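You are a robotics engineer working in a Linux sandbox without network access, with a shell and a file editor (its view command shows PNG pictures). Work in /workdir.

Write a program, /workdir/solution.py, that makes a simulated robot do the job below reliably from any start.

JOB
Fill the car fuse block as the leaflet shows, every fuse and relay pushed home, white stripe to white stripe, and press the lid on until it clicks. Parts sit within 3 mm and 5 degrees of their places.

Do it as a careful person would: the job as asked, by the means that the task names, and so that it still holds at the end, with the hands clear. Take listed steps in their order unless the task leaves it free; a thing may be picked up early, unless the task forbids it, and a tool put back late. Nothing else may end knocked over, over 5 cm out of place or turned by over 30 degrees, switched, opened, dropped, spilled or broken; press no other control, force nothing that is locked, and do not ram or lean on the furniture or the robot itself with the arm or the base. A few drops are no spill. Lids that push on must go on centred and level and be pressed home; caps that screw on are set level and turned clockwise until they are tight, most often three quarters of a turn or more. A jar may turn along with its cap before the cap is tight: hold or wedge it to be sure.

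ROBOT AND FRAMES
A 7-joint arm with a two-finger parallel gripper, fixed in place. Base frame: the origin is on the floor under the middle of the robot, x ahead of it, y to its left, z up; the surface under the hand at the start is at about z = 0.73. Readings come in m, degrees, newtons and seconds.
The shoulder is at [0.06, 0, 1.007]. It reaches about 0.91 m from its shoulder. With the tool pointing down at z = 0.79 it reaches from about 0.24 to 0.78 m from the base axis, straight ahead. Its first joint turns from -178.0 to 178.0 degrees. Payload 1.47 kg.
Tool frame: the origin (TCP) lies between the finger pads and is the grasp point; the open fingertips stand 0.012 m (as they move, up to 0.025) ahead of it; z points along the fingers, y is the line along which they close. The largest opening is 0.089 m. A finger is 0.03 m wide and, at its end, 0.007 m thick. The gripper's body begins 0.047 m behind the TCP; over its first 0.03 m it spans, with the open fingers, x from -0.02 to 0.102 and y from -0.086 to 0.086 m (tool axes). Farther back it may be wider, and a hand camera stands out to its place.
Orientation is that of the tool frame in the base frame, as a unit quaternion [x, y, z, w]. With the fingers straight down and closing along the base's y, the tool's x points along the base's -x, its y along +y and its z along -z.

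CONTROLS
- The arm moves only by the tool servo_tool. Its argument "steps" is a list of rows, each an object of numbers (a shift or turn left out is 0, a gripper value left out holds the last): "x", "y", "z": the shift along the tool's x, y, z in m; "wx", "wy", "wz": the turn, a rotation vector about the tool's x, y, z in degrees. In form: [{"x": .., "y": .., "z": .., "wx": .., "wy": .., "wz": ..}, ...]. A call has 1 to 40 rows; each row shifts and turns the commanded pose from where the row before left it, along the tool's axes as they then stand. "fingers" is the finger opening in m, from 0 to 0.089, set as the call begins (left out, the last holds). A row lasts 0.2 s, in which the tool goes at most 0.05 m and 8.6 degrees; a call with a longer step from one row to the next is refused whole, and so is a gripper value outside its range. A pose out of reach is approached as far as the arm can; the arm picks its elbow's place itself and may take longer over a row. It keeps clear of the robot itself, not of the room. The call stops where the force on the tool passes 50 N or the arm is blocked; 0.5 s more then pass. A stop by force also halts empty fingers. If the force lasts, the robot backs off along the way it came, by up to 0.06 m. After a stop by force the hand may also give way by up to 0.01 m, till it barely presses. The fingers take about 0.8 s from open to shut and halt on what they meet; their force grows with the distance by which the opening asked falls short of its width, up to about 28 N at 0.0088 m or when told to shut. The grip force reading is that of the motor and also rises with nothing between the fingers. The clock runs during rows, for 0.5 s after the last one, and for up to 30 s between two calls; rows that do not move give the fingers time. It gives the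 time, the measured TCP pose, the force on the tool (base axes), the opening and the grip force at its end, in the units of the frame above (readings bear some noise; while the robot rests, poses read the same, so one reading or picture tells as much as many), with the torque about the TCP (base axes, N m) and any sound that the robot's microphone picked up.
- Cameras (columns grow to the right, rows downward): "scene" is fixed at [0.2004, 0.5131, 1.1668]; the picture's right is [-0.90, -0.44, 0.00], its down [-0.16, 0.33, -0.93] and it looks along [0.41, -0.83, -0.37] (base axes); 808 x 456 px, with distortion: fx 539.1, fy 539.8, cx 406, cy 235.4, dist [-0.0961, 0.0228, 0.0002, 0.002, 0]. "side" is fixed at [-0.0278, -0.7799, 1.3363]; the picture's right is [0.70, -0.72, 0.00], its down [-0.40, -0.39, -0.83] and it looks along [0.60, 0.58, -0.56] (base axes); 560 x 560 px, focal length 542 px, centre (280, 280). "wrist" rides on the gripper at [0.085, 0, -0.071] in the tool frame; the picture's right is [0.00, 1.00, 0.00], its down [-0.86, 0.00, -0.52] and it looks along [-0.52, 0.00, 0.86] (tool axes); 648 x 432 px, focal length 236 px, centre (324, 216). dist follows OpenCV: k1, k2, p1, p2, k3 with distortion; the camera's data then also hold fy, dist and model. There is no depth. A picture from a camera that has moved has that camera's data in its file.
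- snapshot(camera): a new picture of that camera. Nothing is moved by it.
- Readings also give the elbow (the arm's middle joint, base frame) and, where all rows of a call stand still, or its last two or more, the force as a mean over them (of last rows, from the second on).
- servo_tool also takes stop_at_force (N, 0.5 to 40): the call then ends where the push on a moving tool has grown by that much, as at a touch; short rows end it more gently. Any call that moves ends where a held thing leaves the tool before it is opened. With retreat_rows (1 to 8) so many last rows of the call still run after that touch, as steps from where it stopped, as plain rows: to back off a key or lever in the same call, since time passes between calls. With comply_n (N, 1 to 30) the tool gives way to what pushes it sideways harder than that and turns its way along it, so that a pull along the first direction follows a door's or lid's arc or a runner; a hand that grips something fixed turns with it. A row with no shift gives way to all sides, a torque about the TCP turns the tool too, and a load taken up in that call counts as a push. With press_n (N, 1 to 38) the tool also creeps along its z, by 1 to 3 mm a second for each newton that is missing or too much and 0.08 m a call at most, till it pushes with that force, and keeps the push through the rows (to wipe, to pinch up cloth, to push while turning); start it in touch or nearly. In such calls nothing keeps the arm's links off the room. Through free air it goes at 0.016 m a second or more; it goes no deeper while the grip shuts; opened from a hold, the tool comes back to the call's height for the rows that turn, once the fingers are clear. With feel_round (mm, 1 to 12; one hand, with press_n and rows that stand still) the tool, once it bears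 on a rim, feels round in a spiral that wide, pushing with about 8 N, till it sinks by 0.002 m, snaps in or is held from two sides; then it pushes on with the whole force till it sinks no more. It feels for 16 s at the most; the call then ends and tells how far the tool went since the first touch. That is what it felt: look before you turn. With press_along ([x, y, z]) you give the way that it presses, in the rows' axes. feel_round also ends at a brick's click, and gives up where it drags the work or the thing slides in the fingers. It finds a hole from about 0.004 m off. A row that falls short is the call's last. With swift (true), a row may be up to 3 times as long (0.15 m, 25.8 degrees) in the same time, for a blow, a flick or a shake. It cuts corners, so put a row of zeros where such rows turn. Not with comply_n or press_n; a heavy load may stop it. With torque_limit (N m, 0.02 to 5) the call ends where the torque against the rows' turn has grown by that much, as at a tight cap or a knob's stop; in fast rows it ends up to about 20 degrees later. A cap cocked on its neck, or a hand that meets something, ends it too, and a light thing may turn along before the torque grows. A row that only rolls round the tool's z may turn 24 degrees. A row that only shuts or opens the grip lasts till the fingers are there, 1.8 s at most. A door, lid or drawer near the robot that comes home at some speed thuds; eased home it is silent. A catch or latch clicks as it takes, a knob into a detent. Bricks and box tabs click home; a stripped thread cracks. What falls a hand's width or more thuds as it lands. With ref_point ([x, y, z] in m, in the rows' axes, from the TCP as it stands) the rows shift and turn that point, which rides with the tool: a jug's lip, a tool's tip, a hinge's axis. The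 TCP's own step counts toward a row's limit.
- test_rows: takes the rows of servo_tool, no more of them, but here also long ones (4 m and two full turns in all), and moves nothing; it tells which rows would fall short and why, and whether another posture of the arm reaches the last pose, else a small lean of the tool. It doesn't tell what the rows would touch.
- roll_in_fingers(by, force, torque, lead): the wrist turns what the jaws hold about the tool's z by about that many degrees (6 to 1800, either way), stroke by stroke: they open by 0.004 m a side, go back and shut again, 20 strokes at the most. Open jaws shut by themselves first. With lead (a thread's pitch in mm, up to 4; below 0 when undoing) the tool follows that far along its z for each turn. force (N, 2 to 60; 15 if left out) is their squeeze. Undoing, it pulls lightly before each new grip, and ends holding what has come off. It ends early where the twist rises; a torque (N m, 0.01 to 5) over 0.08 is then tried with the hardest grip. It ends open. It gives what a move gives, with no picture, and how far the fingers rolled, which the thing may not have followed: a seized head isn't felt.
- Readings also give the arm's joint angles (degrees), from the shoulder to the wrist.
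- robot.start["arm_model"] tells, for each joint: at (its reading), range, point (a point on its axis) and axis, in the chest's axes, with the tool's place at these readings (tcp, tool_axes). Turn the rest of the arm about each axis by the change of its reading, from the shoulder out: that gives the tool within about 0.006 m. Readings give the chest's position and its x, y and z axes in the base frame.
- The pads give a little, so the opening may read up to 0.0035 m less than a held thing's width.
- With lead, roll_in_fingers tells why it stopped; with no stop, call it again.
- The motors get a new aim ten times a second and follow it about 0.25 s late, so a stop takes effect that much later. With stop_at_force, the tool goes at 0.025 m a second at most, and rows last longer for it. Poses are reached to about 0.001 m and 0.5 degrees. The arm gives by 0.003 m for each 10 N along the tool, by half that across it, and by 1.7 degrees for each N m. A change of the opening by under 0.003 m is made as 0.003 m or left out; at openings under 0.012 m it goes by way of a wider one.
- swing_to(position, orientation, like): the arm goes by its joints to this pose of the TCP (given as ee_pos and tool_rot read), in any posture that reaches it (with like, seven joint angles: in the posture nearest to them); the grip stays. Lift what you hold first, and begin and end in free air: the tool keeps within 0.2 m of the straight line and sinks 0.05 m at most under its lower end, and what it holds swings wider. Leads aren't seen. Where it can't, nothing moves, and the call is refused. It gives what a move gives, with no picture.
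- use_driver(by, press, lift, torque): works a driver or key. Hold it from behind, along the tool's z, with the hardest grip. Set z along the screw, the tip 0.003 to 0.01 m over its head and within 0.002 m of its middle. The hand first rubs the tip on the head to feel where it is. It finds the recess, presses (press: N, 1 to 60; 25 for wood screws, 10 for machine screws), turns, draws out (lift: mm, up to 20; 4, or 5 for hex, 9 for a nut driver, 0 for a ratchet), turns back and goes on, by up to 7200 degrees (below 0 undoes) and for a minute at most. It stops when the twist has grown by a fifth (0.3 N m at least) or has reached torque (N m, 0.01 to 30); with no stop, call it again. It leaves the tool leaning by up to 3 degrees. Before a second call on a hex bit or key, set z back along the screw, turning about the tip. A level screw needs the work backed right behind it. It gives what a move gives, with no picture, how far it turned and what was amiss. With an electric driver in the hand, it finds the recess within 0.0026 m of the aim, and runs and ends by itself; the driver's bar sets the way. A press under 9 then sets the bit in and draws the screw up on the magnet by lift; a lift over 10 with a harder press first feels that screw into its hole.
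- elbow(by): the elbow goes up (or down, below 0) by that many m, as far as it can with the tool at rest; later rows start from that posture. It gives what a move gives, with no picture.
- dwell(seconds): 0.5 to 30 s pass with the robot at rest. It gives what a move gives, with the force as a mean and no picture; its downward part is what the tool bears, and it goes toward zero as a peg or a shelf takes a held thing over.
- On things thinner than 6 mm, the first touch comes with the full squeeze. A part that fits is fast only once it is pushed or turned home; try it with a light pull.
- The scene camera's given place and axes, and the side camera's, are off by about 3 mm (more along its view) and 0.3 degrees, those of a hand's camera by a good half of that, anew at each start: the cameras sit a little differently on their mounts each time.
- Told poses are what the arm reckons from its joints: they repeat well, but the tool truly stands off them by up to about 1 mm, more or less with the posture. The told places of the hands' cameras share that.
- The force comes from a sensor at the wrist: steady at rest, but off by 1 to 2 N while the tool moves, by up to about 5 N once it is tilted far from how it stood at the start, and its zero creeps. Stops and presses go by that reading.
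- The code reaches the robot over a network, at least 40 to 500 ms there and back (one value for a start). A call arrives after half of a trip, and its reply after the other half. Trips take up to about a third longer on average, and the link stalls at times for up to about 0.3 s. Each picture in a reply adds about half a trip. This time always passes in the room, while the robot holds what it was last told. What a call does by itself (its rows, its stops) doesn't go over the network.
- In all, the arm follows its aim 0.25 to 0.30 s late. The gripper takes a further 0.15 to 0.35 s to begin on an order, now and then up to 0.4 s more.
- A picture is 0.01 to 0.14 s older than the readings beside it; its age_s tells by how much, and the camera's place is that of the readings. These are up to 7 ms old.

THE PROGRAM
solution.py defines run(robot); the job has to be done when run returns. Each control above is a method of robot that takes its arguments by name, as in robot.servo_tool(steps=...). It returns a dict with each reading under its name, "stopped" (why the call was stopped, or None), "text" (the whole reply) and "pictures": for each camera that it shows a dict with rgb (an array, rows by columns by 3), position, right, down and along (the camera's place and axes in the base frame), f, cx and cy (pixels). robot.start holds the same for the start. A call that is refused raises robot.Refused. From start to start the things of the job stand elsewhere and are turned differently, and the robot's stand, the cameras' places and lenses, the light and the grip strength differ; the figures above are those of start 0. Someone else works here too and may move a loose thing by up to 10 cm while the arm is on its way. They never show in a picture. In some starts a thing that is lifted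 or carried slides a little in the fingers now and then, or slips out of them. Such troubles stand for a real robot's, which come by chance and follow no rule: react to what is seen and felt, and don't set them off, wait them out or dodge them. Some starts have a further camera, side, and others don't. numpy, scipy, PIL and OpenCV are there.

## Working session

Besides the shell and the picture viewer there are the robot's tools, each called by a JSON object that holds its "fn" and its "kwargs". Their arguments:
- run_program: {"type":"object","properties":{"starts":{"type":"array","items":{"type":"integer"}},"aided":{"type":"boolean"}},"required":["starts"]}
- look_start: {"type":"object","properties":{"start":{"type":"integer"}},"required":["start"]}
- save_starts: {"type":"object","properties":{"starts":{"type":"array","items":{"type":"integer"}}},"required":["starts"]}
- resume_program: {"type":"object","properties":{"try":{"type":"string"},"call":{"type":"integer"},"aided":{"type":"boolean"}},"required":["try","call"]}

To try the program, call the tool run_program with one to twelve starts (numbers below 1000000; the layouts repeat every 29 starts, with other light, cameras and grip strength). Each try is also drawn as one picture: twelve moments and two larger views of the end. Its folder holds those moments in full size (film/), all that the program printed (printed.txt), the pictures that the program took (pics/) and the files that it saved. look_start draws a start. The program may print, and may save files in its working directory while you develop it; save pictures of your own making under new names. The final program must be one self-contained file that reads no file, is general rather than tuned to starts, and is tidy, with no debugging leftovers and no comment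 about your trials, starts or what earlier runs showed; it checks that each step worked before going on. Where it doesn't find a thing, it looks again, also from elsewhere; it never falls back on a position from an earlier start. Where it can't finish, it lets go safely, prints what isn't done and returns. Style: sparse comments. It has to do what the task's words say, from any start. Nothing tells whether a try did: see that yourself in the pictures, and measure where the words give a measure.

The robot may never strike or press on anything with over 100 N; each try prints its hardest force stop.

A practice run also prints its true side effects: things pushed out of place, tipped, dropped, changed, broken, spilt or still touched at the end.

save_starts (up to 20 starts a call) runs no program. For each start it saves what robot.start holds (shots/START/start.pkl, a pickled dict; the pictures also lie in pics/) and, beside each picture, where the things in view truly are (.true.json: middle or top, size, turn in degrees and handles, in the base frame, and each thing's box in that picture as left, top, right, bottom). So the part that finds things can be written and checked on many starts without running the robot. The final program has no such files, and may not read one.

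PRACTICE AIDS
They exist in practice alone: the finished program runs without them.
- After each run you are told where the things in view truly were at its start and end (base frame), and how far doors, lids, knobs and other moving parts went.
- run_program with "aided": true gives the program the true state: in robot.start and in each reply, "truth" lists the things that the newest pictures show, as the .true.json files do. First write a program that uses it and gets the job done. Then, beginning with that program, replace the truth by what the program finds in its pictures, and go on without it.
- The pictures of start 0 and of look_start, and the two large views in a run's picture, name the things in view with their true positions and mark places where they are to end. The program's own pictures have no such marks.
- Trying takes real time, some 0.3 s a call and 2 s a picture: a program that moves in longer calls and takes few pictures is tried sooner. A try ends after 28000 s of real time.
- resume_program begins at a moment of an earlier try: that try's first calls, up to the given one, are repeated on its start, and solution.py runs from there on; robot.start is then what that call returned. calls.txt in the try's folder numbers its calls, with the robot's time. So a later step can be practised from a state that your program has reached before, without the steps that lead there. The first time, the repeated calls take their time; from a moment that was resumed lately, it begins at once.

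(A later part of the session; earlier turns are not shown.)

```bash
cd /workdir && cat src/h_bench.py exp/dev.py exp/e6.py; cat tmp/S tmp/L tmp/G
```

```text
# ---------------------------------------------------------------- keeping track of the table

LEAFLET = [(RELAY_ROW, (GREY, BLACK, BLACK, PURPLE)),
           (FUSE_ROWS[0], (GREEN, RED, YELLOW, ORANGE)),
           (FUSE_ROWS[1], (YELLOW, ORANGE, BLUE, GREEN))]
SHUFFLES = np.array([(0, 0, 0), (4, 0, 0), (-4, 0, 0), (0, 4, 0), (0, -4, 0)]) * MM
SURE = {FUSE_BLOCK: 0.25, BOARD: 0.25, LID: 0.16}


class Bench:
    """What is where on the table, as the wrist camera last showed it."""

    def __init__(self, arm):
        self.arm, self.kin = arm, arm.kin
        self.large, self.loose, self.seated, self.doubts = {}, [], {}, []
        self.z, self.eye, self.looks, self.closed = TABLE_HEIGHT, None, 0, False

    def socket(self, row, column):
        return self.large[FUSE_BLOCK].pose @ pose(np.array([COLUMNS[column], LEAFLET[row][0], BLOCK_TOP]) * MM)

    def things(self, *but):
        for place, part in self.seated.items():
            part.pose = self.socket(*place)
        return [t for t in [*self.large.values(), *self.seated.values(), *self.loose] if t not in but]

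    def missing(self):
        wanted = Counter(colour for _, colours in LEAFLET for colour in colours)
        return list((wanted - Counter(t.colour for t in self.things())).elements())

    def due(self):
        """The empty sockets of the row that is next on the leaflet."""
        empty = [place for place in np.ndindex(len(LEAFLET), len(COLUMNS)) if place not in self.seated]
        return [place for place in empty if place[0] == empty[0][0]]

    def seats(self, part):
        """Where a part or the lid may go now."""
        if part.shape is LID:
            return [] if self.due() else [shifted(self.large[FUSE_BLOCK].pose, LEDGE * MM * Z)]
        return [self.socket(row, column) for row, column in self.due() if LEAFLET[row][1][column] == part.colour]

    def add(self, part):
        if part.shape is LID:
            self.large[LID] = part
        else:
            self.loose.append(part)

    def remove(self, part):
        if part.shape is LID:
            del self.large[LID]
        else:
            self.loose.remove(part)

    def mislay(self, part):
        """Notes a part that has come down somewhere under this pose."""
        self.doubts.append(part.middle)
        if part.shape is LID:
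            self.add(part.moved(pose(np.r_[part.middle[:2], self.z], rot(Z, turn_between(Z, X, part.pose[:3, 0])))))

    def mark_seated(self, part, seat):
        if part.shape is LID:
            part.pose, self.closed = seat, True
        else:
            self.remove(part)
            self.seated[min(self.due(), key=lambda place: gap(self.socket(*place), seat)[0])] = part

    def picture(self):
        return self.arm.robot.snapshot(camera="wrist")["pictures"]["wrist"]

    def look(self):
        view, load = self.eye.develop(self.picture(), self.arm.width), self.arm.load
        return view.behind([load.moved(self.tool_of(view) @ load.pose)] if load else [])

    def tool_of(self, view):
        return view.camera @ inv(self.eye.mount)

    def face(self, point, side, offset, height, lean):
        """Brings the camera over a point, offset to one side of it as far as the arm reaches."""
        bearing, radius = self.kin.polar(point)
        outward, turn = rot(Z, bearing) @ X, rot(Z, bearing + side + 180) @ DOWN @ rot(Y, lean)
        camera = np.r_[point[:2], self.z + height] + offset * rot(Z, side) @ outward
        backs = np.arange(0, 0.3, 0.02) * (1 if radius > 0.45 else -1)
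        tools = pose(camera - backs[:, None] * outward, rot(np.cross(outward, Z), backs * 150) @ turn)
        tools = tools @ pose(-MOUNT[:3, 3])
        good = self.kin.postures(tools)[1] < 0.4
        if self.arm.ground:
            good &= self.arm.ground.room(apply_all(tools, self.arm.outline())).min(1) > 0
        for name, other in self.arm.robot.start["pictures"].items():
            if name != "wrist":
                good &= np.linalg.norm(tools[:, :2, 3] - other["position"][:2], axis=1) > 0.22
        with contextlib.suppress(Snag):
            if good.any():
                (self.arm.travel if self.arm.ground else self.arm.swing)(tools[good][0])
                return True
        return False

    def look_round(self, point, sides=None, offset=0.09, height=0.18):
        self.looks += 1
        if sides is None:
            sides = np.array([-115, 0, 115]) + (0, 30, -30)[self.looks % 3]
        sides = sorted(sides, reverse=bool(self.arm.joints[6] < 0))
        return [self.look() for side in sides if self.face(point, side, offset, height, 10)]

    def overview(self, bearing):
        return [self.picture()] if self.face(self.kin.place(bearing, 0.53, 0), 0, 0, 0.42, 31) else []

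    def survey(self):
        """Finds the block, the board, the lid, the bare table and the parts."""
        scene = self.arm.robot.start["pictures"]["scene"]
        at, along = np.array(scene["position"]), np.array(scene["along"])
        bearing = self.kin.polar(at + along * (self.z - at[2]) / along[2])[0]
        pictures = [p for turn in (-25, 0, 25) for p in self.overview(bearing + turn)]
        self.eye = Eye(pictures or [self.picture()])
        for turn in (0, -55, 55, -85, 85, -115, 115):
            pictures += self.overview(bearing + turn) if turn else []
            views = [self.eye.develop(p, WIDE) for p in pictures]
            for shape in SURE.keys() - self.large.keys():
                thing, score = find_large(views, shape, self.kin.place(bearing + turn, 0.6, 0), 0.6, self.z)
                if score > SURE[shape]:
                    self.large[shape] = thing
            if len(self.large) == len(SURE):
                break
        else:
            raise Snag("the block, the board and the lid were not all found")
        lid, block, board = (self.large[shape] for shape in (LID, FUSE_BLOCK, BOARD))
        views += self.locate(lid) + self.locate(block)
        self.arm.ground = Ground(self.kin, views, self.things(), self.z)
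        ring = self.look_round(board.middle, range(-150, 151, 60), 0.13, 0.19)
        board.pose = fit(ring, BOARD.edges, board.pose[None], (5, 3, 2, 1.5, 1.5), LEVEL)[0][0]
        self.z = board.pose[2, 3]
        self.arm.ground = Ground(self.kin, views + ring, self.things(), self.z)
        self.loose = find_parts(ring, self.missing(), self.things(), board.middle, 0.25, self.arm.ground)

    def locate(self, thing):
        """Finds the block, board or lid anew round where it was."""
        for height in (0.25, 0.36):
            views = self.look_round(thing.middle, (-50, 50), -0.03, height)
            if views:
                found, score = find_large(views, thing.shape, thing.middle, height - 0.1, self.z)
                if score > 0.8 * SURE[thing.shape]:
                    thing.pose = found.pose
                    return views
        raise Snag("the block, board or lid is not to be seen")

    def recount(self, point, radius=0.06):
        """Finds the parts round a point anew, and any that are missing nearby."""
        self.doubts = [p for p in self.doubts if np.linalg.norm((p - point)[:2]) > 0.8 * radius]
        if views := self.look_round(point):
            self.track(views)
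            before = [part for part in self.loose if np.linalg.norm((part.middle - point)[:2]) < radius]
            self.loose = [part for part in self.loose if part not in before]
            for part in find_parts(views, self.missing(), self.things(), point, 0.17, self.arm.ground):
                part.trusted = any(np.linalg.norm(part.middle - t.middle) < 0.002 for t in before)
                self.loose.append(part)
                if np.linalg.norm((part.middle - point)[:2]) > radius:
                    self.doubts.append(part.middle)

    def search(self, colour):
        """Seeks a missing part: where pictures from high up show its colour, then all over the table."""
        middle = (self.large[FUSE_BLOCK].middle + self.large[BOARD].middle) / 2
        views = [self.eye.develop(picture, self.arm.width).behind(self.things())
                 for turn in (-40, -13, 13, 40) for picture in self.overview(self.kin.polar(middle)[0] + turn)]
        grid = lattice(middle, 0.6, 0.005, self.z + np.array([0.005, 0.015, 0.03, 0.045]))
        votes = vote(views, colour, grid, 1) * (self.arm.ground.room(grid) > 0) * (self.kin.polar(grid)[1] < 0.88)
        votes = ndimage.gaussian_filter(votes.max(0), 1.5)
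        votes -= ndimage.gaussian_filter(votes, 6)
        bare = self.arm.ground.bare
        hints = grid[0].reshape(-1, 3)[np.argsort(-votes, None)[:min(200, (votes > 0.15).sum())]]
        sweep = bare[np.argsort(np.linalg.norm(bare - middle, axis=1))]
        for points, spacing, most in ((hints, 0.08, 4), ([self.large[BOARD].middle, *sweep], 0.2, 10)):
            seen = []
            for point in points:
                if colour in self.missing() and len(seen) < most and all(np.linalg.norm(point - p) > spacing for p in seen):
                    seen.append(point)
                    self.recount(point)

    def track(self, views):
        """Follows the block, the board and the lid in new pictures; tells whether they are where they were."""
        unmoved = True
        for thing in list(self.large.values()):
            clear = [view.behind(self.things(thing)) for view in views
                     if np.linalg.norm(view.camera[:3, 3] - thing.middle) < 0.36]
            if not clear or seen_part(clear, thing.shape, thing.pose[None])[0] < 0.25:
                continue
            before, riders = thing.pose, [part for part in self.loose if self.arm.ground.over(part) > 0.006
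                                          and apart(part, [thing]) < 0.004]
            poses, score = fit(clear, thing.shape.edges, before @ pose(SHUFFLES), (4, 3, 2, 1.5, 1.5), FLAT)
            blur = 0.013 * min(np.linalg.norm(view.camera[:3, 3] - thing.middle) for view in clear)
            if score.max() < 0.85 * SURE[thing.shape]:
                self.locate(thing)
                unmoved = False
            elif not alike(before, poses[score.argmax()], blur, 2):
                thing.pose = poses[score.argmax()]
            for part in riders:
                part.pose = thing.pose @ inv(before) @ part.pose
            if gap(before, thing.pose)[0] > 0.01:
                self.doubts += [part.middle for part in self.loose if apart(part, [thing, thing.moved(before)]) < 0.01]
        return unmoved

    def sight(self, view, part):
        """A part's pose, trimmed to a new picture; None if it is not there."""
        cuts = close_ups([view], part.middle, part.colour, self.things(part))
        if not cuts or compare(cuts, part)[2] < 250:
            return part.pose
        trimmed = part.moved(fit(cuts, part.shape.edges, part.pose[None], (3, 2, 1.5, 1.5), FLAT, hold=1)[0][0])
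        near = alike(part.pose, trimmed.pose, 0.003, 7)
        return trimmed.pose if near and edge_score(cuts, trimmed) + 0.3 * compare(cuts, trimmed)[1] > 0.55 else None

    def audit(self, view, point):
        """Notes the parts that a picture misses; tells whether all is as expected round a point."""
        unmoved = self.track([view])
        for part in self.loose:
            if not part.trusted and self.sight(view, part) is None:
                near = np.linalg.norm(part.middle - point) < 0.05
                if near or compare(close_ups([view], part.middle, part.colour, self.things(part)), part)[1] < 0.3:
                    self.doubts.append(part.middle)
                    unmoved &= not near
        return unmoved


# DEV ONLY
import pickle,sys,time,os
np.set_printoptions(precision=1,suppress=True,linewidth=200)
LOG=open('log.txt','w'); PICS=[]; TRUTH=[]
def log(*a): print(*a,file=LOG,flush=True)
def tilt(t): return np.degrees(np.arccos(np.clip(t[2,2],-1,1)))
def yaw(t): return np.degrees(np.arctan2(t[1,0],t[0,0]))
def bboxc(th):
    c=th.shape.corners; return apply(th.pose,(c.min(0)+c.max(0))/2)
def name(t): return {FUSE_BLOCK:'block',BOARD:'board',LID:'lid'}.get(t.shape) or NAMES[t.colour]
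Thing.__repr__=lambda t:f"<{name(t)} {bboxc(t)*1000} t{tilt(t.pose):.0f} y{yaw(t.pose):.0f}>"
LIMIT=[2600,12]; SNAGS=[]
class Halt(BaseException): pass
class Spy:
    def __init__(s,r): s.r=r; s.start=r.start; s.Refused=r.Refused; s.w=.0888
    def __getattr__(s,n):
        def call(**k):
            f=sys._getframe(1); st=[]
            while f and len(st)<4:
                if f.f_code.co_name not in('move','swing_joints','picture','<listcomp>','shift','traced'): st.append(f.f_code.co_name)
                f=f.f_back
            st='<'.join(st[:2])
            try: r=getattr(s.r,n)(**k)
            except s.r.Refused as e: log('   REFUSED',n,st,e); raise
            if n=='snapshot':
                p=dict(r['pictures'][k['camera']]); p['rgb']=None; p['w']=s.w; p['truth']=r.get('truth'); PICS.append(p); log('   pic',len(PICS),st); TRUTH[:]=r.get('truth') or []
            elif n=='test_rows':
                if 'short' in r['text']: log('   test',len(k['steps']),re.sub(r'\(1 is at the shoulder\)|would fall short: [^(]*','',r['text'])[:80])
            else:
                if r['time_s']>LIMIT[0] or len(SNAGS)>LIMIT[1]: raise Halt()
                s.w=r['grip_width']; o={a:(round(b,4) if isinstance(b,float) else b) for a,b in k.items() if a not in('steps','position','orientation','like','press_along')}
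                log('  ',r['time_s'],st,o or '',np.array(r['ee_pos'])*1000,'F',np.array(r.get('mean force',r['wrist_force'])),'w %.1f'%(s.w*1000),(r['stopped'] or '')[:60],np.array(r['joint angles']).astype(int) if st.startswith(('swing','travel')) else '',*[l for l in r['text'].split('\n') if l.startswith(('heard','the tool went'))])
            return r
        return call
def truth(word,near=None):
    return [(t['name'],t['centre'],t['yaw'],t['tilt'],t['foot_top_z']) for t in TRUTH if word in t['name'] and (near is None or np.linalg.norm(np.array(t['centre'])[:2]-near[:2])<.06)]
def lean(T): return int(round(np.degrees(np.arccos(np.clip(-T[2,2],-1,1)))*(1 if T[2,0]>-.01 else -1)))
def d6(T): return f"{T[:3,3]*1000}{np.degrees(rotvec(T[:3,:3]))}"
def mv(m): return f'push {m.part}' if m.kind=='push' else f"{m.kind} {m.cost:.2f} {m.part} lean {lean(m.part.pose@m.grip['hold'])},{lean(m.target@m.grip['hold'])} w{m.grip['width']*1000:.0f} g{m.grip['cost']:.2f} -> {m.target[:3,3]*1000}" if m.part else 'NO MOVE'
def hook(cls,n,pre=None,post=None):
    f=getattr(cls,n)
    def traced(*a,**k):
        x=pre(*a) if pre else None
        r=f(*a,**k)
        if post: post(r,x,*a)
        return r
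    setattr(cls,n,traced)
def _snag(s,m): Exception.__init__(s,m); m.startswith('no move br') or log('SNAG',m) or SNAGS.append(m)
Snag.__init__=_snag
hook(Job,'perform',lambda s,m,*a:log('MOVE',mv(m)))
hook(Planner,'place',None,lambda r,x,*a:log('REPLACE',mv(r)))
hook(Job,'lower',None,lambda r,x,*a:log('   short %.1f'%(r*1000)))
def _g(r,x,s):
    if s.arm.load: log(' held',s.arm.load.moved(s.tool_of(r)@s.arm.load.pose),truth(name(s.arm.load),s.arm.aim[:3,3]))
hook(Bench,'look',None,_g)
hook(Bench,'recount',lambda s,*a:list(s.loose),lambda r,x,s,*a:log('RECOUNT',a[0]*1000,'old',[t for t in x if t not in s.loose],'new',[t for t in s.loose if t not in x],'missing',[NAMES[c] for c in s.missing()]))
hook(Bench,'locate',lambda s,t:t.pose,lambda r,x,s,t:log('LOCATE',t,d6(inv(x)@t.pose)))
hook(Bench,'survey',None,lambda r,x,s:log('SURVEY',s.z,s.things(),s.missing()))
hook(Bench,'sight',None,lambda r,x,s,v,p:r is None and log(' unsighted',p,'pic',len(PICS)))
hook(Bench,'track',lambda s,v:{t:t.pose for t in s.large.values()},lambda r,x,s,v:[log(' tracked',t,d6(inv(p)@t.pose)) for t,p in x.items() if gap(p,t.pose)[0]>.0018])
_run=run
def run(robot):
    try: _run(Spy(robot)); print(dict(Counter(SNAGS)))
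    except Halt: print('HALTED',dict(Counter(SNAGS)))
    finally: pickle.dump(PICS,open('pics.pkl','wb'))

def run(robot):
    job=Job(Spy(robot)); arm=job.arm; T=arm.tool
    g=arm.ground=Ground.__new__(Ground); g.kin,g.z,g.horizon=arm.kin,.73,np.full(361,.8); job.planner=Planner(arm.kin,g); job.grip={'opening':.015}
    arm.load=Thing(FUSE,pose([0,0,.0316],DOWN),RED)
    def tr(*a):
        arm.robot.snapshot(camera='wrist'); log('TRUTH',truth('board'),truth('red',T[:3,3]),truth('blue',T[:3,3]))
    hook(Job,'rock',None,tr); hook(Job,'comes_free',None,tr)
    F=arm.force; job.comes_free(F)
    try: job.prise(F)
    except Snag: tr()
#!/bin/bash
# S runprefix : per-run summary
cd /workdir/runs; for d in $1*; do echo "$d: moves $(grep -o '^MOVE [a-z]*' $d/log.txt | cut -c6- | sort | uniq -c | tr -s ' \n' ' ') feel $(grep -c feel_round $d/log.txt) swings $(grep -c 'swing<travel' $d/log.txt) recounts $(grep -c ^RECOUNT $d/log.txt) locates $(grep -c ^LOCATE $d/log.txt)"; grep -n "SNAG\|REFUSED\|passed its limit" $d/log.txt | sed 's/  */ /g; s/SNAG //' | cut -c1-${2:-70} | tr '\n' ';'; echo; done
#!/bin/bash
# L run from to [width]
sed -n "$2,$3p" /workdir/runs/$1/log.txt | sed -e "s/'stop_at_force'/sf/; s/: the force on the tool.*much a\?//; s/  */ /g; s/ cube relay//; s/ maxi fuse//; s/'fingers'/f/" | cut -c1-${4:-200}
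#!/bin/bash
# G run [pattern] [width]
grep -nE "${2:-MOVE|SNAG|REPLACE}" /workdir/runs/$1/log.txt | sed "s/  */ /g; s/stopped in row 2: it sank and bears again, or is held from t the tool went since the first touch/SANK/; s/'press_n'/p/; s/'feel_round'/fr/; s/'stop_at_force'/sf/; s/: the force on the tool.*much a\?//; s/ cube relay//; s/ maxi fuse//; s/\[ /[/g" | cut -c1-${3:-130}
```

```bash
cd /workdir && cat src/d_view.py src/e_find.py
```

```text
# ---------------------------------------------------------------- pictures

CAMERA_AXES = rot(Y, -31.16) @ rot(Z, 90)
MOUNT = pose([0.085, 0, -0.071], CAMERA_AXES)
TOLD_MOUNT = pose([0.08654, -0.00098, -0.07104], CAMERA_AXES)
WIDE = 0.0889


def fingertip(width):
    """How far the fingertips stand ahead of the TCP at an opening."""
    return np.sqrt(0.055 ** 2 - (width / 2 - 0.009) ** 2) - 0.03


def finger_boxes(width, steps):
    """Boxes of both fingers from steps of half width, span outward, and span back from the tip."""
    half, tip = width / 2 / MM, fingertip(width) / MM
    return [box(x, (s * (half + c), s * (half + d)), (tip - a, tip - b)) for x, c, d, a, b in steps for s in (1, -1)]


def hand_outline(width):
    boxes = finger_boxes(width, [(15.5, -0.4, 8.6, 0.5, 41), (9, 0, 15, 9, 44), (13, 5, 23, 38, 80), (9, 9, 34, 48, 80),
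                                 (9, 9, 50, 58, 90)])
    return Shape([(b, OTHER) for b in boxes + [box((-20, 30), 55, (-47, -70))]], [])


def told_camera(picture):
    axes = np.array([picture["right"], picture["down"], picture["along"]]).T
    return pose(picture["position"], Rotation.from_matrix(axes).as_matrix())


class Eye:
    """The wrist camera, balanced on the table's colour and placed by how it sees the open fingers."""

    def __init__(self, pictures):
        some = np.vstack([p["rgb"][:380:3, ::3].reshape(-1, 3) for p in pictures]) + 0.5
        r, g, b = some.T
        wood = (r > 90) & (r / b > 1.35) & (r / b < 2.1) & (r / g > 1.08) & (r / g < 1.35)
        self.gain = np.float32(COLOURS[TABLE] / np.median(some[wood], 0) if wood.any() else 1)
        pads = finger_boxes(WIDE, [(14.65, 0.2, 8, 1.2, 33)])
        edges = np.array([row for b in pads for row in box_edges(b, 2, DARK) if row[2] > b[0, 2] + 1e-4])
        shifts = pose(np.array(list(itertools.product((0, -2, 2), repeat=3))) * MM)
        shifts, score = fit([self.view(p, MOUNT) for p in pictures], edges, shifts, (4, 3, 2, 1.5, 1.5), SHIFT)
        self.mount = inv(shifts[np.argmax(score - 20 * np.linalg.norm(shifts[:, :3, 3], axis=1))]) @ MOUNT

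    def view(self, picture, camera):
        rgb = cv2.GaussianBlur(picture["rgb"] * self.gain, (0, 0), 0.6)
        return View(rgb, colour_cell(rgb), camera, picture["f"], np.array([picture["cx"], picture["cy"]]) - 0.5,
                    np.full(rgb.shape[:2], 9, np.float32), np.full(rgb.shape[:2], TABLE, np.uint8))

    def develop(self, picture, width):
        tool = told_camera(picture) @ inv(TOLD_MOUNT)
        return self.view(picture, tool @ self.mount).behind([Thing(hand_outline(width), tool)])


class View:
    """A picture with its camera, and the depth and material of the known things in it."""

    def __init__(self, rgb, cell, camera, f, centre, depth, label):
        self.rgb, self.cell, self.camera, self.f, self.centre = rgb, cell, camera, f, centre
        self.depth, self.label, self.share = depth, label, None

    def project(self, points):
        p = (points - self.camera[:3, 3]) @ self.camera[:3, :3]
        return self.centre + self.f * p[..., :2] / np.maximum(p[..., 2:], 0.005), p[..., 2]

    def sees(self, points, slack=0.002):
        uv, z = self.project(points)
        h, w = self.depth.shape
        u, v = np.rint(uv[..., 0]).astype(int), np.rint(uv[..., 1]).astype(int)
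        inside = (u > 1) & (u < w - 2) & (v > 1) & (v < h - 2) & (z > 0.02)
        return inside & (z < self.depth[v.clip(0, h - 1), u.clip(0, w - 1)] + slack)

    def window(self, points):
        uv, z = self.project(points)
        size = self.depth.shape[::-1]
        low, high = np.clip(uv.min(0), 0, size).astype(int), np.clip(uv.max(0) + 2, 0, size).astype(int)
        return (low, high) if z.max() > 0.01 and (high - low).min() > 0 else None

    def around(self, point, radius):
        """The piece of the picture that shows a ball, or None."""
        window = self.window(point + corners(np.array([[-1.0] * 3, [1.0] * 3])) * radius)
        if window is None or (window[1] - window[0]).min() < 12:
            return None
        low, high = window
        cut = np.s_[low[1]:high[1], low[0]:high[0]]
        return View(self.rgb[cut].copy(), self.cell[cut], self.camera, self.f, self.centre - low,
                    self.depth[cut], self.label[cut])

    def behind(self, things):
        """The same picture with these things drawn into its depth and material."""
        depth, label = self.depth.copy(), self.label.copy()
        for thing in things:
            t = thing.pose
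            if self.window(apply(t, thing.shape.corners)) is None:
                continue
            local = (inv(t) @ self.camera).astype(np.float32)
            for b, material in thing.shape.pieces:
                window = self.window(apply(t, corners(b)))
                if window is None:
                    continue
                low, high = window
                u, v = (((np.arange(low[i], high[i]) - self.centre[i]) / self.f).astype(np.float32) for i in (0, 1))
                near, far = np.float32(0), np.float32(9)
                for row, ends in zip(local, b.T.astype(np.float32)):
                    slope = 1 / (row[0] * u + (row[1] * v + row[2])[:, None] + np.float32(1e-12))
                    a, c = (ends[0] - row[3]) * slope, (ends[1] - row[3]) * slope
                    near, far = np.maximum(near, np.minimum(a, c)), np.minimum(far, np.maximum(a, c))
                cut = np.s_[low[1]:high[1], low[0]:high[0]]
                hit = (near < far) & (near < depth[cut])
                depth[cut][hit], label[cut][hit] = near[hit], thing.colour if material == BODY else material
        return View(self.rgb, self.cell, self.camera, self.f, self.centre, depth, label)

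    def seeking(self, colour):
        """Notes for each pixel how far this colour explains it better than what is known to be there."""
        rivals = [m for m in (TABLE, RAIL, OTHER, *NAMES) if m != colour and {m, colour} != {BLACK, BLOCK}]
        odds = ODDS[colour][self.cell]
        self.share = odds / (odds + ODDS[self.label, self.cell] + 0.3 * ODDS[rivals].sum(0)[self.cell])
        return self


def sample(image, uv):
    flat = uv.reshape(-1, uv.shape[-2], 2).astype(np.float32)
    rows = [cv2.remap(image, flat[i:i + 30000], None, cv2.INTER_LINEAR, borderMode=cv2.BORDER_REPLICATE)
            for i in range(0, len(flat), 30000)]
    return np.concatenate(rows).reshape(uv.shape[:-1] + image.shape[2:])


def match_edges(view, edges, poses, reach):
    """Seeks each visible model edge along its normal, up to reach pixels away.

    Gives for each: the pose's index, the point, its pixels per metre of shift, the offset found, and its strength.
    """
    turn = np.swapaxes(poses[:, :3, :3], 1, 2)
    points = apply_all(poses, edges[:, :3])
    rays = edges[:, :3] - apply_all(inv(poses), view.camera[None, :3, 3])
    front = [(rays * edges[:, i:i + 3]).sum(-1) < 0 for i in (9, 12)]
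    flat = (edges[:, 9:12] == edges[:, 12:15]).all(1)
    crease = front[0] & front[1] & ~flat
    h, e = np.nonzero((front[0] | front[1]) & ~(crease & (edges[:, 15] != OUTLINE)) & view.sees(points))
    if not len(h):
        return h, np.zeros((0, 3)), np.zeros((0, 3)), np.zeros(0), np.zeros(0)
    points, kind = points[h, e], np.where(crease[h, e], PLAIN, edges[e, 15])[:, None]
    plane = np.cross(rays[h, e], edges[e, 3:6])
    plane *= np.where((plane * edges[e, 6:9]).sum(1) < 0, -1, 1)[:, None]
    plane = np.einsum("ni,nij->nj", plane, turn[h])
    normal = plane @ view.camera[:3, :2]
    length = np.linalg.norm(normal, axis=1, keepdims=True) + 1e-12
    uv, z = view.project(points)
    steps = np.arange(-np.ceil(reach) - 2, np.ceil(reach) + 3)
    line = uv[:, None] + steps[:, None] * (normal / length)[:, None]
    colour = np.sqrt(sample(view.rgb, line) + 8)
    change = colour[:, 2:] - colour[:, :-2]
    size = np.sqrt((change ** 2).sum(-1))
    rise = change.sum(-1) * 0.58
    size = np.where(kind == LIGHT, -rise, np.where(kind == DARK, rise, size))
    before, here, after = size[:, :-2], size[:, 1:-1], size[:, 2:]
    strength = np.where((here >= before) & (here >= after) & (here > 0), here ** 2 / (here ** 2 + 1), 0)
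    if view.share is not None:
        share = sample(view.share, line)
        inner, outer = share[:, :-4], share[:, 4:]
        strength *= np.where(kind == OUTLINE, 0.15 + 0.85 * inner * (1 - 0.8 * outer),
                             np.where(crease[h, e, None], 0.1 + 0.5 * inner * outer, 0.6))
    best = (strength * np.exp(-0.7 * (steps[2:-2] / reach) ** 2)).argmax(1)
    pick = np.arange(len(best)), best
    bend = np.minimum(before[pick] - 2 * here[pick] + after[pick], -1e-6)
    offset = steps[2:-2][best] + np.clip((before[pick] - after[pick]) / (2 * bend), -0.5, 0.5)
    return h, points, plane / length * (view.f / z)[:, None], offset, strength[pick]


FREE = np.eye(6)
SHIFT = FREE[:3]
LEVEL = FREE[[0, 1, 2, 5]]
FLAT = FREE[[0, 1, 5]]


def fit(views, edges, poses, reaches, freedom=FREE, hold=0.0):
    """Draws a stack of poses onto the pictures' edges; gives them with the share of edges that agree."""
    poses, n = poses.copy(), len(freedom)
    pivot = edges[:, :3].mean(0)
    size = np.linalg.norm(edges[:, :3] - pivot, axis=1).mean()
    gone = np.zeros((len(poses), n))
    for reach in reaches:
        middle = apply_all(poses, pivot[None])[:, 0]
        found = zip(*(match_edges(view, edges, poses, reach) for view in views))
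        h, points, slope, offset, strength = map(np.concatenate, found)
        rows = np.c_[slope, np.cross(points - middle[h], slope) / size] @ freedom.T * MM
        owner = sparse.csr_matrix((np.ones(len(h)), (h, np.arange(len(h)))), (len(poses), len(h)))
        left = offset
        for scale in (reach, reach / 2, reach / 4):
            weighted = rows * (strength / (1 + (left / scale) ** 2))[:, None]
            normal = (owner @ (weighted[:, :, None] * rows[:, None]).reshape(-1, n * n)).reshape(-1, n, n)
            pull = owner @ (weighted * offset[:, None]) - hold * gone
            step = np.linalg.solve(normal + (0.3 + hold) * np.eye(n), pull[..., None])[..., 0]
            left = offset - (rows * step[h]).sum(1)
        gone += step
        step = step @ freedom * MM
        poses[:, :3, :3] = Rotation.from_rotvec(step[:, 3:] / size).as_matrix() @ poses[:, :3, :3]
        poses[:, :3, 3] = middle + step[:, :3] - poses[:, :3, :3] @ pivot
    return poses, owner @ (strength * np.exp(-left ** 2 / 2)) / (owner @ np.ones(len(h)) + 5)


# ---------------------------------------------------------------- finding things

def lattice(centre, radius, step, heights):
    """Points (heights, y, x, 3) on a level grid."""
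    side = np.arange(-round(radius / step), round(radius / step) + 1) * step
    z, y, x = np.meshgrid(heights, centre[1] + side, centre[0] + side, indexing="ij")
    return np.stack([x, y, z], -1)


def vote(views, colour, points, doubt):
    """How well the pictures that see each point agree on a colour there."""
    total, count = 0, doubt
    for view in views:
        seen = view.sees(points)
        total = total + seen * sample(view.seeking(colour).share, view.project(points)[0])
        count = count + seen
    return np.float32(total / count)


def seen_part(views, shape, poses):
    points = apply_all(poses, shape.edges[::3, :3])
    return np.max([view.sees(points) for view in views], 0).mean(-1)


def find_large(views, shape, centre, radius, table):
    """The best level pose of the block, board or lid, and how well its edges agree."""
    step, half = 0.005, 30
    plan = np.full((2 * half + 1,) * 2, TABLE)
    cells = lattice((0, 0), half * step, step, [0])[0, ..., :2]
    heights = {}
    for b, material in sorted(shape.pieces, key=lambda piece: piece[0][1, 2]):
        if material not in (OTHER, WHITE):
            plan[((cells >= b[0, :2]) & (cells <= b[1, :2])).all(-1)], heights[material] = material, b[1, 2]
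    near = ndimage.binary_dilation(plan != TABLE, iterations=6)
    stamp = np.float32(np.dstack([(plan == m) / (plan == m).sum() - 0.7 * (near & (plan != m)) / (near & (plan != m)).sum()
                                  for m in heights]))
    grid = lattice(centre, radius + half * step, step, [table])[0]
    maps = np.dstack([vote(views, m, grid + z * Z, 0.1) for m, z in heights.items()])
    yaws = np.arange(0, 360, 6)
    turned = (cv2.warpAffine(stamp, cv2.getRotationMatrix2D((half, half), -float(yaw), 1), plan.shape) for yaw in yaws)
    match = np.array([cv2.matchTemplate(maps, each, cv2.TM_CCORR) for each in turned])
    peaks = np.argwhere(match == ndimage.maximum_filter(match, 7, mode="wrap"))
    peaks = peaks[np.argsort(-match[tuple(peaks.T)])[:6]]
    poses = np.array([pose(grid[i + half, j + half], rot(Z, yaws[k])) @ pose([x, y, 0])
                      for k, i, j in peaks for x, y in itertools.product((-0.008, 0, 0.008), repeat=2)])
    poses, score = fit(views, shape.edges[::2], poses, (7, 5, 4, 3, 2), FLAT)
    score *= np.sqrt(seen_part(views, shape, poses) * np.repeat(match[tuple(peaks.T)] / (match.max() + 1e-9), 9).clip(0))
    best, score = fit(views, shape.edges, poses[[score.argmax()]], (3, 2, 1.5, 1.5), FLAT)
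    return Thing(shape, best[0]), score[0] * seen_part(views, shape, best)[0]


CUBE_TURNS = Rotation.create_group("O").as_matrix().round()
ALIKE = {FUSE: [np.eye(3), rot(X, 180), rot(Y, 90), rot(Y, -90)], RELAY: CUBE_TURNS}
JOGS = pose(r=[rot(unit(axis), 14) for axis in itertools.product((0, -1, 1), repeat=3)])
SPREAD = {FUSE: [rot(Z, a) @ rot(X, b) @ rot(Y, c) for b, step in ((90, 360), (55, 60), (25, 45))
                 for a in range(0, 360, step) for c in range(0, 180, 30)]
          + [rot(Z, a) @ rot(Y, c) for a in range(0, 180, 30) for c in range(0, 180, 45)],
          RELAY: [rot(Z, a) @ rot(X, b) for b, end in ((0, 90), (30, 360)) for a in range(0, end, 15 + b)]}


def shape_of(colour):
    return RELAY if colour <= PURPLE else FUSE


def close_ups(views, point, colour, others):
    near = [t for t in others if np.linalg.norm(t.middle - point) < (0.25 if t.colour == OTHER else 0.11)]
    return [cut.behind(near).seeking(colour) for view in views if (cut := view.around(point, 0.034))]


def compare(cuts, part):
    """How much better the pictures are explained with the part, how much of it has its colour, and its pixels."""
    gain, agree, area = 0, 0, 1
    for cut in cuts:
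        drawn = cut.behind([part])
        own = drawn.depth < cut.depth
        cell, label, before = cut.cell[own], drawn.label[own], cut.label[own]
        gain += (EVIDENCE[label, cell] - EVIDENCE[before, cell]).sum()
        agree += (EVIDENCE[part.colour, cell[label == part.colour]] > -1.3).sum()
        area += (label == part.colour).sum()
    return gain, agree / area, area


def edge_score(views, thing):
    """The share of a thing's visible edges that the pictures show where they should be."""
    found = [match_edges(view.behind([thing]), thing.shape.edges, thing.pose[None], 1.5)[3:] for view in views]
    offset, strength = map(np.concatenate, zip(*found))
    return strength @ np.exp(-offset ** 2 / 2) / (len(offset) + 5)


def credit(cuts, part):
    gain, agree, area = compare(cuts, part)
    return edge_score(cuts, part) * min(1, agree / 0.7) * np.clip(gain / area / 0.7, 0, 1) * min(1, area / 300)


def striped(views, part):
    """A relay's pose, turned to the side of its top on which the pictures show the stripe."""
    if part.shape is not RELAY:
        return part.pose
    poses = part.pose @ pose(r=rot(Z, (0, 90, 180, 270)))
    lines = np.array([[(x, y, 25) for x in range(-8, 9, 2)] for y in (9, 10.5, 12, 3, 5)]) * MM
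    points = apply_all(poses, lines.reshape(-1, 3)).reshape(4, *lines.shape)
    score = np.array([0.01, 0, 0, 0])
    for view in views:
        facing = unit(view.camera[:3, 3] - points.mean((0, 1, 2))) @ part.pose[:3, 2]
        if facing > 0.15 and view.sees(points).mean() > 0.9:
            light = np.median(np.log(sample(view.rgb, view.project(points)[0])[..., 1] + 10), -1)
            score += (facing - 0.1) * (np.median(light[:, :3], 1) - light[:, 3:].mean(1))
    return poses[score.argmax()]


def fit_part(cuts, point, colour):
    """The best pose of a fuse or relay near a point, in any attitude."""
    shape = shape_of(colour)
    about = pose(shape.middle)
    outline = shape.edges[shape.edges[:, 15] == OUTLINE]
    poses, score = fit(cuts, outline, pose(point, SPREAD[shape]) @ inv(about), (9, 7, 5, 4, 3, 2, 2))
    best = max(poses[np.argsort(-score)[:8]], key=lambda t: compare(cuts, Thing(shape, t, colour))[0])
    for changes in (pose(r=ALIKE[shape]), JOGS):
        poses, score = fit(cuts, shape.edges, best @ about @ changes @ inv(about), (4, 3, 2, 2, 1.5, 1.5))
        gain = np.array([compare(cuts, Thing(shape, t, colour))[0] for t in poses])
        best = poses[np.argmax(gain / np.abs(gain).max().clip(1) + score)]
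    return Thing(shape, striped(cuts, Thing(shape, best)), colour)


def true_colour(cuts, part):
    rivals = [Thing(part.shape, part.pose, colour) for colour in NAMES if shape_of(colour) is part.shape]
    return max(rivals, key=lambda rival: compare(cuts, rival)[0]).colour


def plausible(part, others, ground):
    """Whether a part rests on something and its body is inside nothing."""
    body, blades = clearance(*solids([part]), others)
    return min(body, blades, ground.over(part)) < 0.005 and min(body, ground.over(part)) > -0.004


def laid_flat(part, z):
    """The part as it would lie on the table, on the board's floor and on its rails; a fuse's cap props it up."""
    up = np.abs(part.pose[2, :3]).argmax()
    normal = part.pose[:3, up] * np.sign(part.pose[2, up])
    axis = unit(np.cross(normal, Z))
    turn, height = rot(axis, turn_between(axis, normal, Z)) @ part.pose[:3, :3], np.ptp(part.shape.body[:, up]) / 2
    if part.shape is FUSE and up == 1:
        turn, height = rot(np.cross(turn[:, 2], Z), 2.5) @ turn, 0.004
    return [part.moved(pose(np.r_[part.middle[:2], z + level * MM + height], turn) @ pose(-part.shape.middle))
            for level in (0, BOARD_FLOOR, BOARD_TOP)]


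def find_parts(views, wanted, known, centre, radius, ground):
    """Seeks parts of the wanted colours among what the known things leave unexplained."""
    grid = lattice(centre, radius, 0.005, ground.z + np.arange(0.003, 0.08, 0.005))
    drawn = [view.behind(known) for view in views]
    seen = np.array([view.sees(grid) for view in drawn])
    pixels = [np.float32(view.project(grid)[0]) for view in drawn]
    found, open_air = [], ground.room(grid) > 0
    for colour in sorted(set(wanted), reverse=True):
        shares = (view.behind(found).seeking(colour).share for view in drawn)
        votes = sum(sample(share, uv) * each for share, uv, each in zip(shares, pixels, seen)) / (seen.sum(0) + 1)
        votes = ndimage.gaussian_filter(votes, 0.8 if shape_of(colour) is FUSE else 1.4, mode="nearest")
        votes = (votes - ndimage.grey_opening(votes, (1, 13, 13))) * open_air
        for _ in range(wanted.count(colour) + 2):
            point = grid[np.unravel_index(votes.argmax(), votes.shape)]
            if votes.max() < 0.25 or sum(part.colour == colour for part in found) == wanted.count(colour):
                break
            votes[np.linalg.norm(grid - point, axis=-1) < 0.02] = 0
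            if cuts := close_ups(views, point, colour, known + found):
                part = fit_part(cuts, point, colour)
                if (credit(cuts, part) > 0.4 and true_colour(cuts, part) == colour
                        and plausible(part, known + found, ground)):
                    found.append(next((t for t in laid_flat(part, ground.z) if alike(t.pose, part.pose, 0.002, 5)), part))
    return found


class Ground:
    """Where the table is bare, and how far out it stays clear of tall things such as the leaflet."""

    def __init__(self, kin, views, known, z):
        self.kin, self.z = kin, z
        radii = np.arange(0.25, 1.15, 0.01)
        grid = kin.place(np.arange(-180, 181)[:, None], radii, z)
        views = [view.behind(known) for view in views]
        seen = np.any([view.sees(grid) for view in views], 0)
        wood = ndimage.binary_opening(sum(view.sees(grid) * sample(
            np.float32(EVIDENCE[TABLE][view.cell] > -1) - 0.4, view.project(grid)[0]) for view in views) > 0)
        points = grid.reshape(-1, 3)
        taken = clearance(pose(points), 0 * points, known, 0.03).reshape(seen.shape) < 0.03
        foreign = ndimage.binary_opening(~wood & ~taken, np.ones((7, 9))) & seen & (np.cumsum(wood, 1) > 12)
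        foreign = ndimage.binary_opening(foreign, np.ones((4, 3)))
        self.horizon = ndimage.minimum_filter1d(np.where(foreign, radii, 9).min(1), 3)
        self.bare = grid[ndimage.binary_erosion(ndimage.binary_closing(wood, iterations=3), iterations=6)]

    def room(self, points):
        bearing, radius = self.kin.polar(points)
        return np.maximum(self.horizon[np.rint(bearing + 180).astype(int)] - radius, points[..., 2] - self.z - 0.29)

    def over(self, thing):
        return apply(thing.pose, thing.shape.corners)[:, 2].min() - self.z
```

```bash
cd /workdir && cat tmp/load.py tmp/sub.py; tmp/L 023_start20 1 60 220
```

```text
import glob,pickle,sys,time
sys.path.insert(0,'/workdir/tmp')
for _f in sorted(glob.glob('/workdir/src/*.py')): exec(compile(open(_f).read(),_f,'exec'))
np.set_printoptions(precision=2,suppress=True,linewidth=220)
SETS=sorted(int(f.split('/s')[-1][:-4]) for f in glob.glob('/workdir/data/s*.pkl'))
def data(s): return pickle.load(open(f'/workdir/data/s{s}.pkl','rb'))
def load(s):
    o=data(s); eye=Eye([o['start']['pictures']['wrist'],o['high0'],o['high1']])
    return o,eye,{n:eye.develop(o[n],WIDE) for n in o if n!='start'}
def wires(v,things,k=3,gamma=1,col=(255,255,0)):
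    out=cv2.resize(np.clip(255*(np.clip(v.rgb[...,::-1],0,255)/255)**gamma,0,255).astype(np.uint8),None,fx=k,fy=k,interpolation=cv2.INTER_CUBIC)
    for th in things:
      for b,m in th.shape.pieces:
        t=th.pose; c=v.project(apply(t,corners(b)))[0]; eye=apply(inv(t),v.camera[:3,3]); C=corners(b)
        for i in range(8):
            for ax,j in enumerate((4,2,1)):
                if i&j: continue
                vis=any((eye[a]>b[1,a] and C[i,a]==b[1,a]) or (eye[a]<b[0,a] and C[i,a]==b[0,a]) for a in range(3) if a!=ax)
                if vis: cv2.line(out,tuple(np.rint((c[i]+.5)*k-.5).astype(int)),tuple(np.rint((c[i|j]+.5)*k-.5).astype(int)),(0,0,255) if m==WHITE else (255,0,255) if m==METAL else col,1)
    return out
def tile(I,n,size=None,name='tmp/m.png'):
    if size: I=[cv2.resize(i,None,fx=min(size[0]/i.shape[1],size[1]/i.shape[0]),fy=min(size[0]/i.shape[1],size[1]/i.shape[0]),interpolation=cv2.INTER_AREA) for i in I]
    h=max(i.shape[0] for i in I); w=max(i.shape[1] for i in I)
    out=np.zeros((h*-(-len(I)//n),w*n,3),np.uint8)
    for j,i in enumerate(I): out[j//n*h:j//n*h+i.shape[0],j%n*w:j%n*w+i.shape[1]]=i
    cv2.imwrite('/workdir/'+name,out)
def truths(o):
    L=[]
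    for n in o:
        for t in (o[n]['truth'] or []):
            if not any(u['name']==t['name'] and np.linalg.norm(np.subtract(u['centre'],t['centre']))<.008 for u in L): L.append(t)
    return L
def bboxc(th):
    c=th.shape.corners; return apply(th.pose,(c.min(0)+c.max(0))/2)
def tilt(t): return np.degrees(np.arccos(np.clip(t[2,2],-1,1)))
def yaw(t): return np.degrees(np.arctan2(t[1,0],t[0,0]))
def scene(s):
    big,parts,kd,hor,bare=pickle.load(open('/workdir/tmp/scenes.pkl','rb'))[s]; kin=Kinematics.__new__(Kinematics); kin.__dict__=kd
    g=Ground.__new__(Ground); g.kin,g.z,g.horizon,g.bare=kin,.73,hor,bare
    return kin,g,[Thing(sh,t) for sh,t in zip((FUSE_BLOCK,BOARD,LID),big)],[Thing(shape_of(c),p,c) for c,p in parts]
class Run:
    """pictures of a dev run; pic(n) 1-based as in log"""
    def __init__(s,name):
        s.dir='/workdir/runs/'+name; s.P=pickle.load(open(s.dir+'/pics.pkl','rb'))
        s.files=sorted((f for f in glob.glob(s.dir+'/pics/*_wrist.png') if not f.endswith('/000_wrist.png')),key=lambda f:int(f.split('/')[-1].split('_')[0]))
        s.eye=Eye([s.pic(i) for i in (1,2,3)])
    def pic(s,n): return dict(s.P[n-1],rgb=cv2.imread(s.files[n-1])[...,::-1].copy())
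    def view(s,n): return s.eye.develop(s.pic(n),s.P[n-1]['w'])
    def tool(s,n): return told_camera(s.P[n-1])@inv(TOLD_MOUNT)
def sub(p,*pairs):
    p='/workdir/'+p; s=open(p).read()
    for a,b in zip(pairs[::2],pairs[1::2]):
        assert s.count(a)==1,(p,a,s.count(a)); s=s.replace(a,b)
    open(p,'w').write(s)
def cut(p,a,b,new):
    p='/workdir/'+p; s=open(p).read(); assert s.count(a)==1,(a,s.count(a)); i=s.index(a); j=s.index(b,i+1) if b else len(s)
    open(p,'w').write(s[:i]+new+s[j:])
 283.5 comes_free<run [621.2 -11.7 789.2] F [ 0.2 -0.2 -2.7] w 8.6 
 284.7 comes_free<run [620.8 -11.1 786.1] F [ 0.3 -0.7 -0.2] w 8.6 
 pic 1 tr<run
TRUTH [('fuse and relay board', [0.607, -0.003, 0.742], -89.0, 0, [0.73, 0.754])] [('red', [0.622, -0.011, 0.759], -179.0, 0, [0.742, 0.776])] []
 285.6 rock<prise [620.8 -11.1 786. ] F [-2.6 -0.9 5.6] w 8.6 
 286.4 rock<prise [616.1 -11.9 784.3] F [ 2.1 -0.2 2.2] w 8.6 
 287.2 rock<prise [613.8 -12.1 783.1] F [ 1.8 -0.4 6.9] w 8.6 
 288.0 rock<prise [610.2 -12.4 782.3] F [2.8 0.2 6.1] w 8.6 
 289.3 rock<prise [607.6 -12.3 781.1] F [ 1.5 -0.6 6.9] w 8.6 
 290.1 rock<prise [605. -11.9 779.9] F [0.4 0.7 7.5] w 9.0 
 291.0 rock<prise [602.4 -12.4 778.1] F [1.9 0.8 6.8] w 9.0 
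 291.8 rock<prise [600.7 -12.5 776.4] F [ 2.4 -0.6 8. ] w 9.0 
 292.6 rock<prise [599.6 -12.6 773.9] F [1.5 0.4 9.9] w 9.0 
 pic 2 tr<prise
TRUTH [('fuse and relay board', [0.603, -0.003, 0.742], -89.0, 0, [0.73, 0.754])] [('red', [0.614, -0.012, 0.759], -179.0, 22, [0.737, 0.78])] []
 294.3 comes_free<<genexpr> [599.2 -12.6 774.2] F [ 2.9 -0.1 3. ] w 9.0 
 pic 3 tr<<genexpr>
TRUTH [('fuse and relay board', [0.603, -0.003, 0.742], -89.0, 0, [0.73, 0.754])] [('red', [0.614, -0.012, 0.759], -179.0, 22, [0.738, 0.78])] []
 296.0 comes_free<<genexpr> [597.7 -12.5 776.9] F [ 0.3 -0.1 -2.5] w 9.0 
 297.2 comes_free<<genexpr> [597.9 -12.6 774.5] F [-0.1 -0.2 1.5] w 9.0 
 pic 4 tr<<genexpr>
TRUTH [('fuse and relay board', [0.602, -0.004, 0.742], -89.0, 0, [0.73, 0.754])] [('red', [0.613, -0.012, 0.759], -179.0, 22, [0.738, 0.78])] []
 298.1 rock<prise [597.8 -12.6 774.3] F [-2. -0.1 7.6] w 9.0 
 298.9 rock<prise [599.3 -12.7 777.8] F [3.2 0. 3.8] w 9.0 
 299.7 rock<prise [603.7 -12.4 780.4] F [ 1.3 -1.2 4.7] w 9.0 
 300.5 rock<prise [608.2 -12.6 782.7] F [ 2.9 -1.1 4.1] w 9.0 
 301.3 rock<prise [612.1 -12.1 784. ] F [ 2.5 -0.2 3. ] w 9.0 
 302.2 rock<prise [617. -12.3 785. ] F [2. 0.6 1.8] w 9.0 
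 303.0 rock<prise [622.7 -13. 785.4] F [0.6 0.3 4.3] w 9.0 
 303.8 rock<prise [627.6 -12.8 786.3] F [ 0.3 -0.6 6.7] w 9.0 
 304.6 rock<prise [631.7 -13.4 786.9] F [0.6 0.4 4.6] w 9.0 
 pic 5 tr<prise
TRUTH [('fuse and relay board', [0.601, -0.005, 0.742], -89.0, 0, [0.73, 0.754])] [('red', [0.625, -0.013, 0.767], -179.0, 41, [0.744, 0.789])] []
 306.4 fingers<release {f: 0.015} [631.5 -13.4 786.9] F [ 0.6 -0.1 0.6] w 15.2 
 307.9 withdraw<release [630.9 -13.5 849.9] F [ 0.5 -0.5 -0.2] w 15.2 
SNAG the part is stuck
 pic 6 tr<run
TRUTH [('fuse and relay board', [0.6, -0.005, 0.742], -89.0, 0, [0.73, 0.754])] [('red', [0.625, -0.013, 0.767], -179.0, 41, [0.744, 0.789])] []
```

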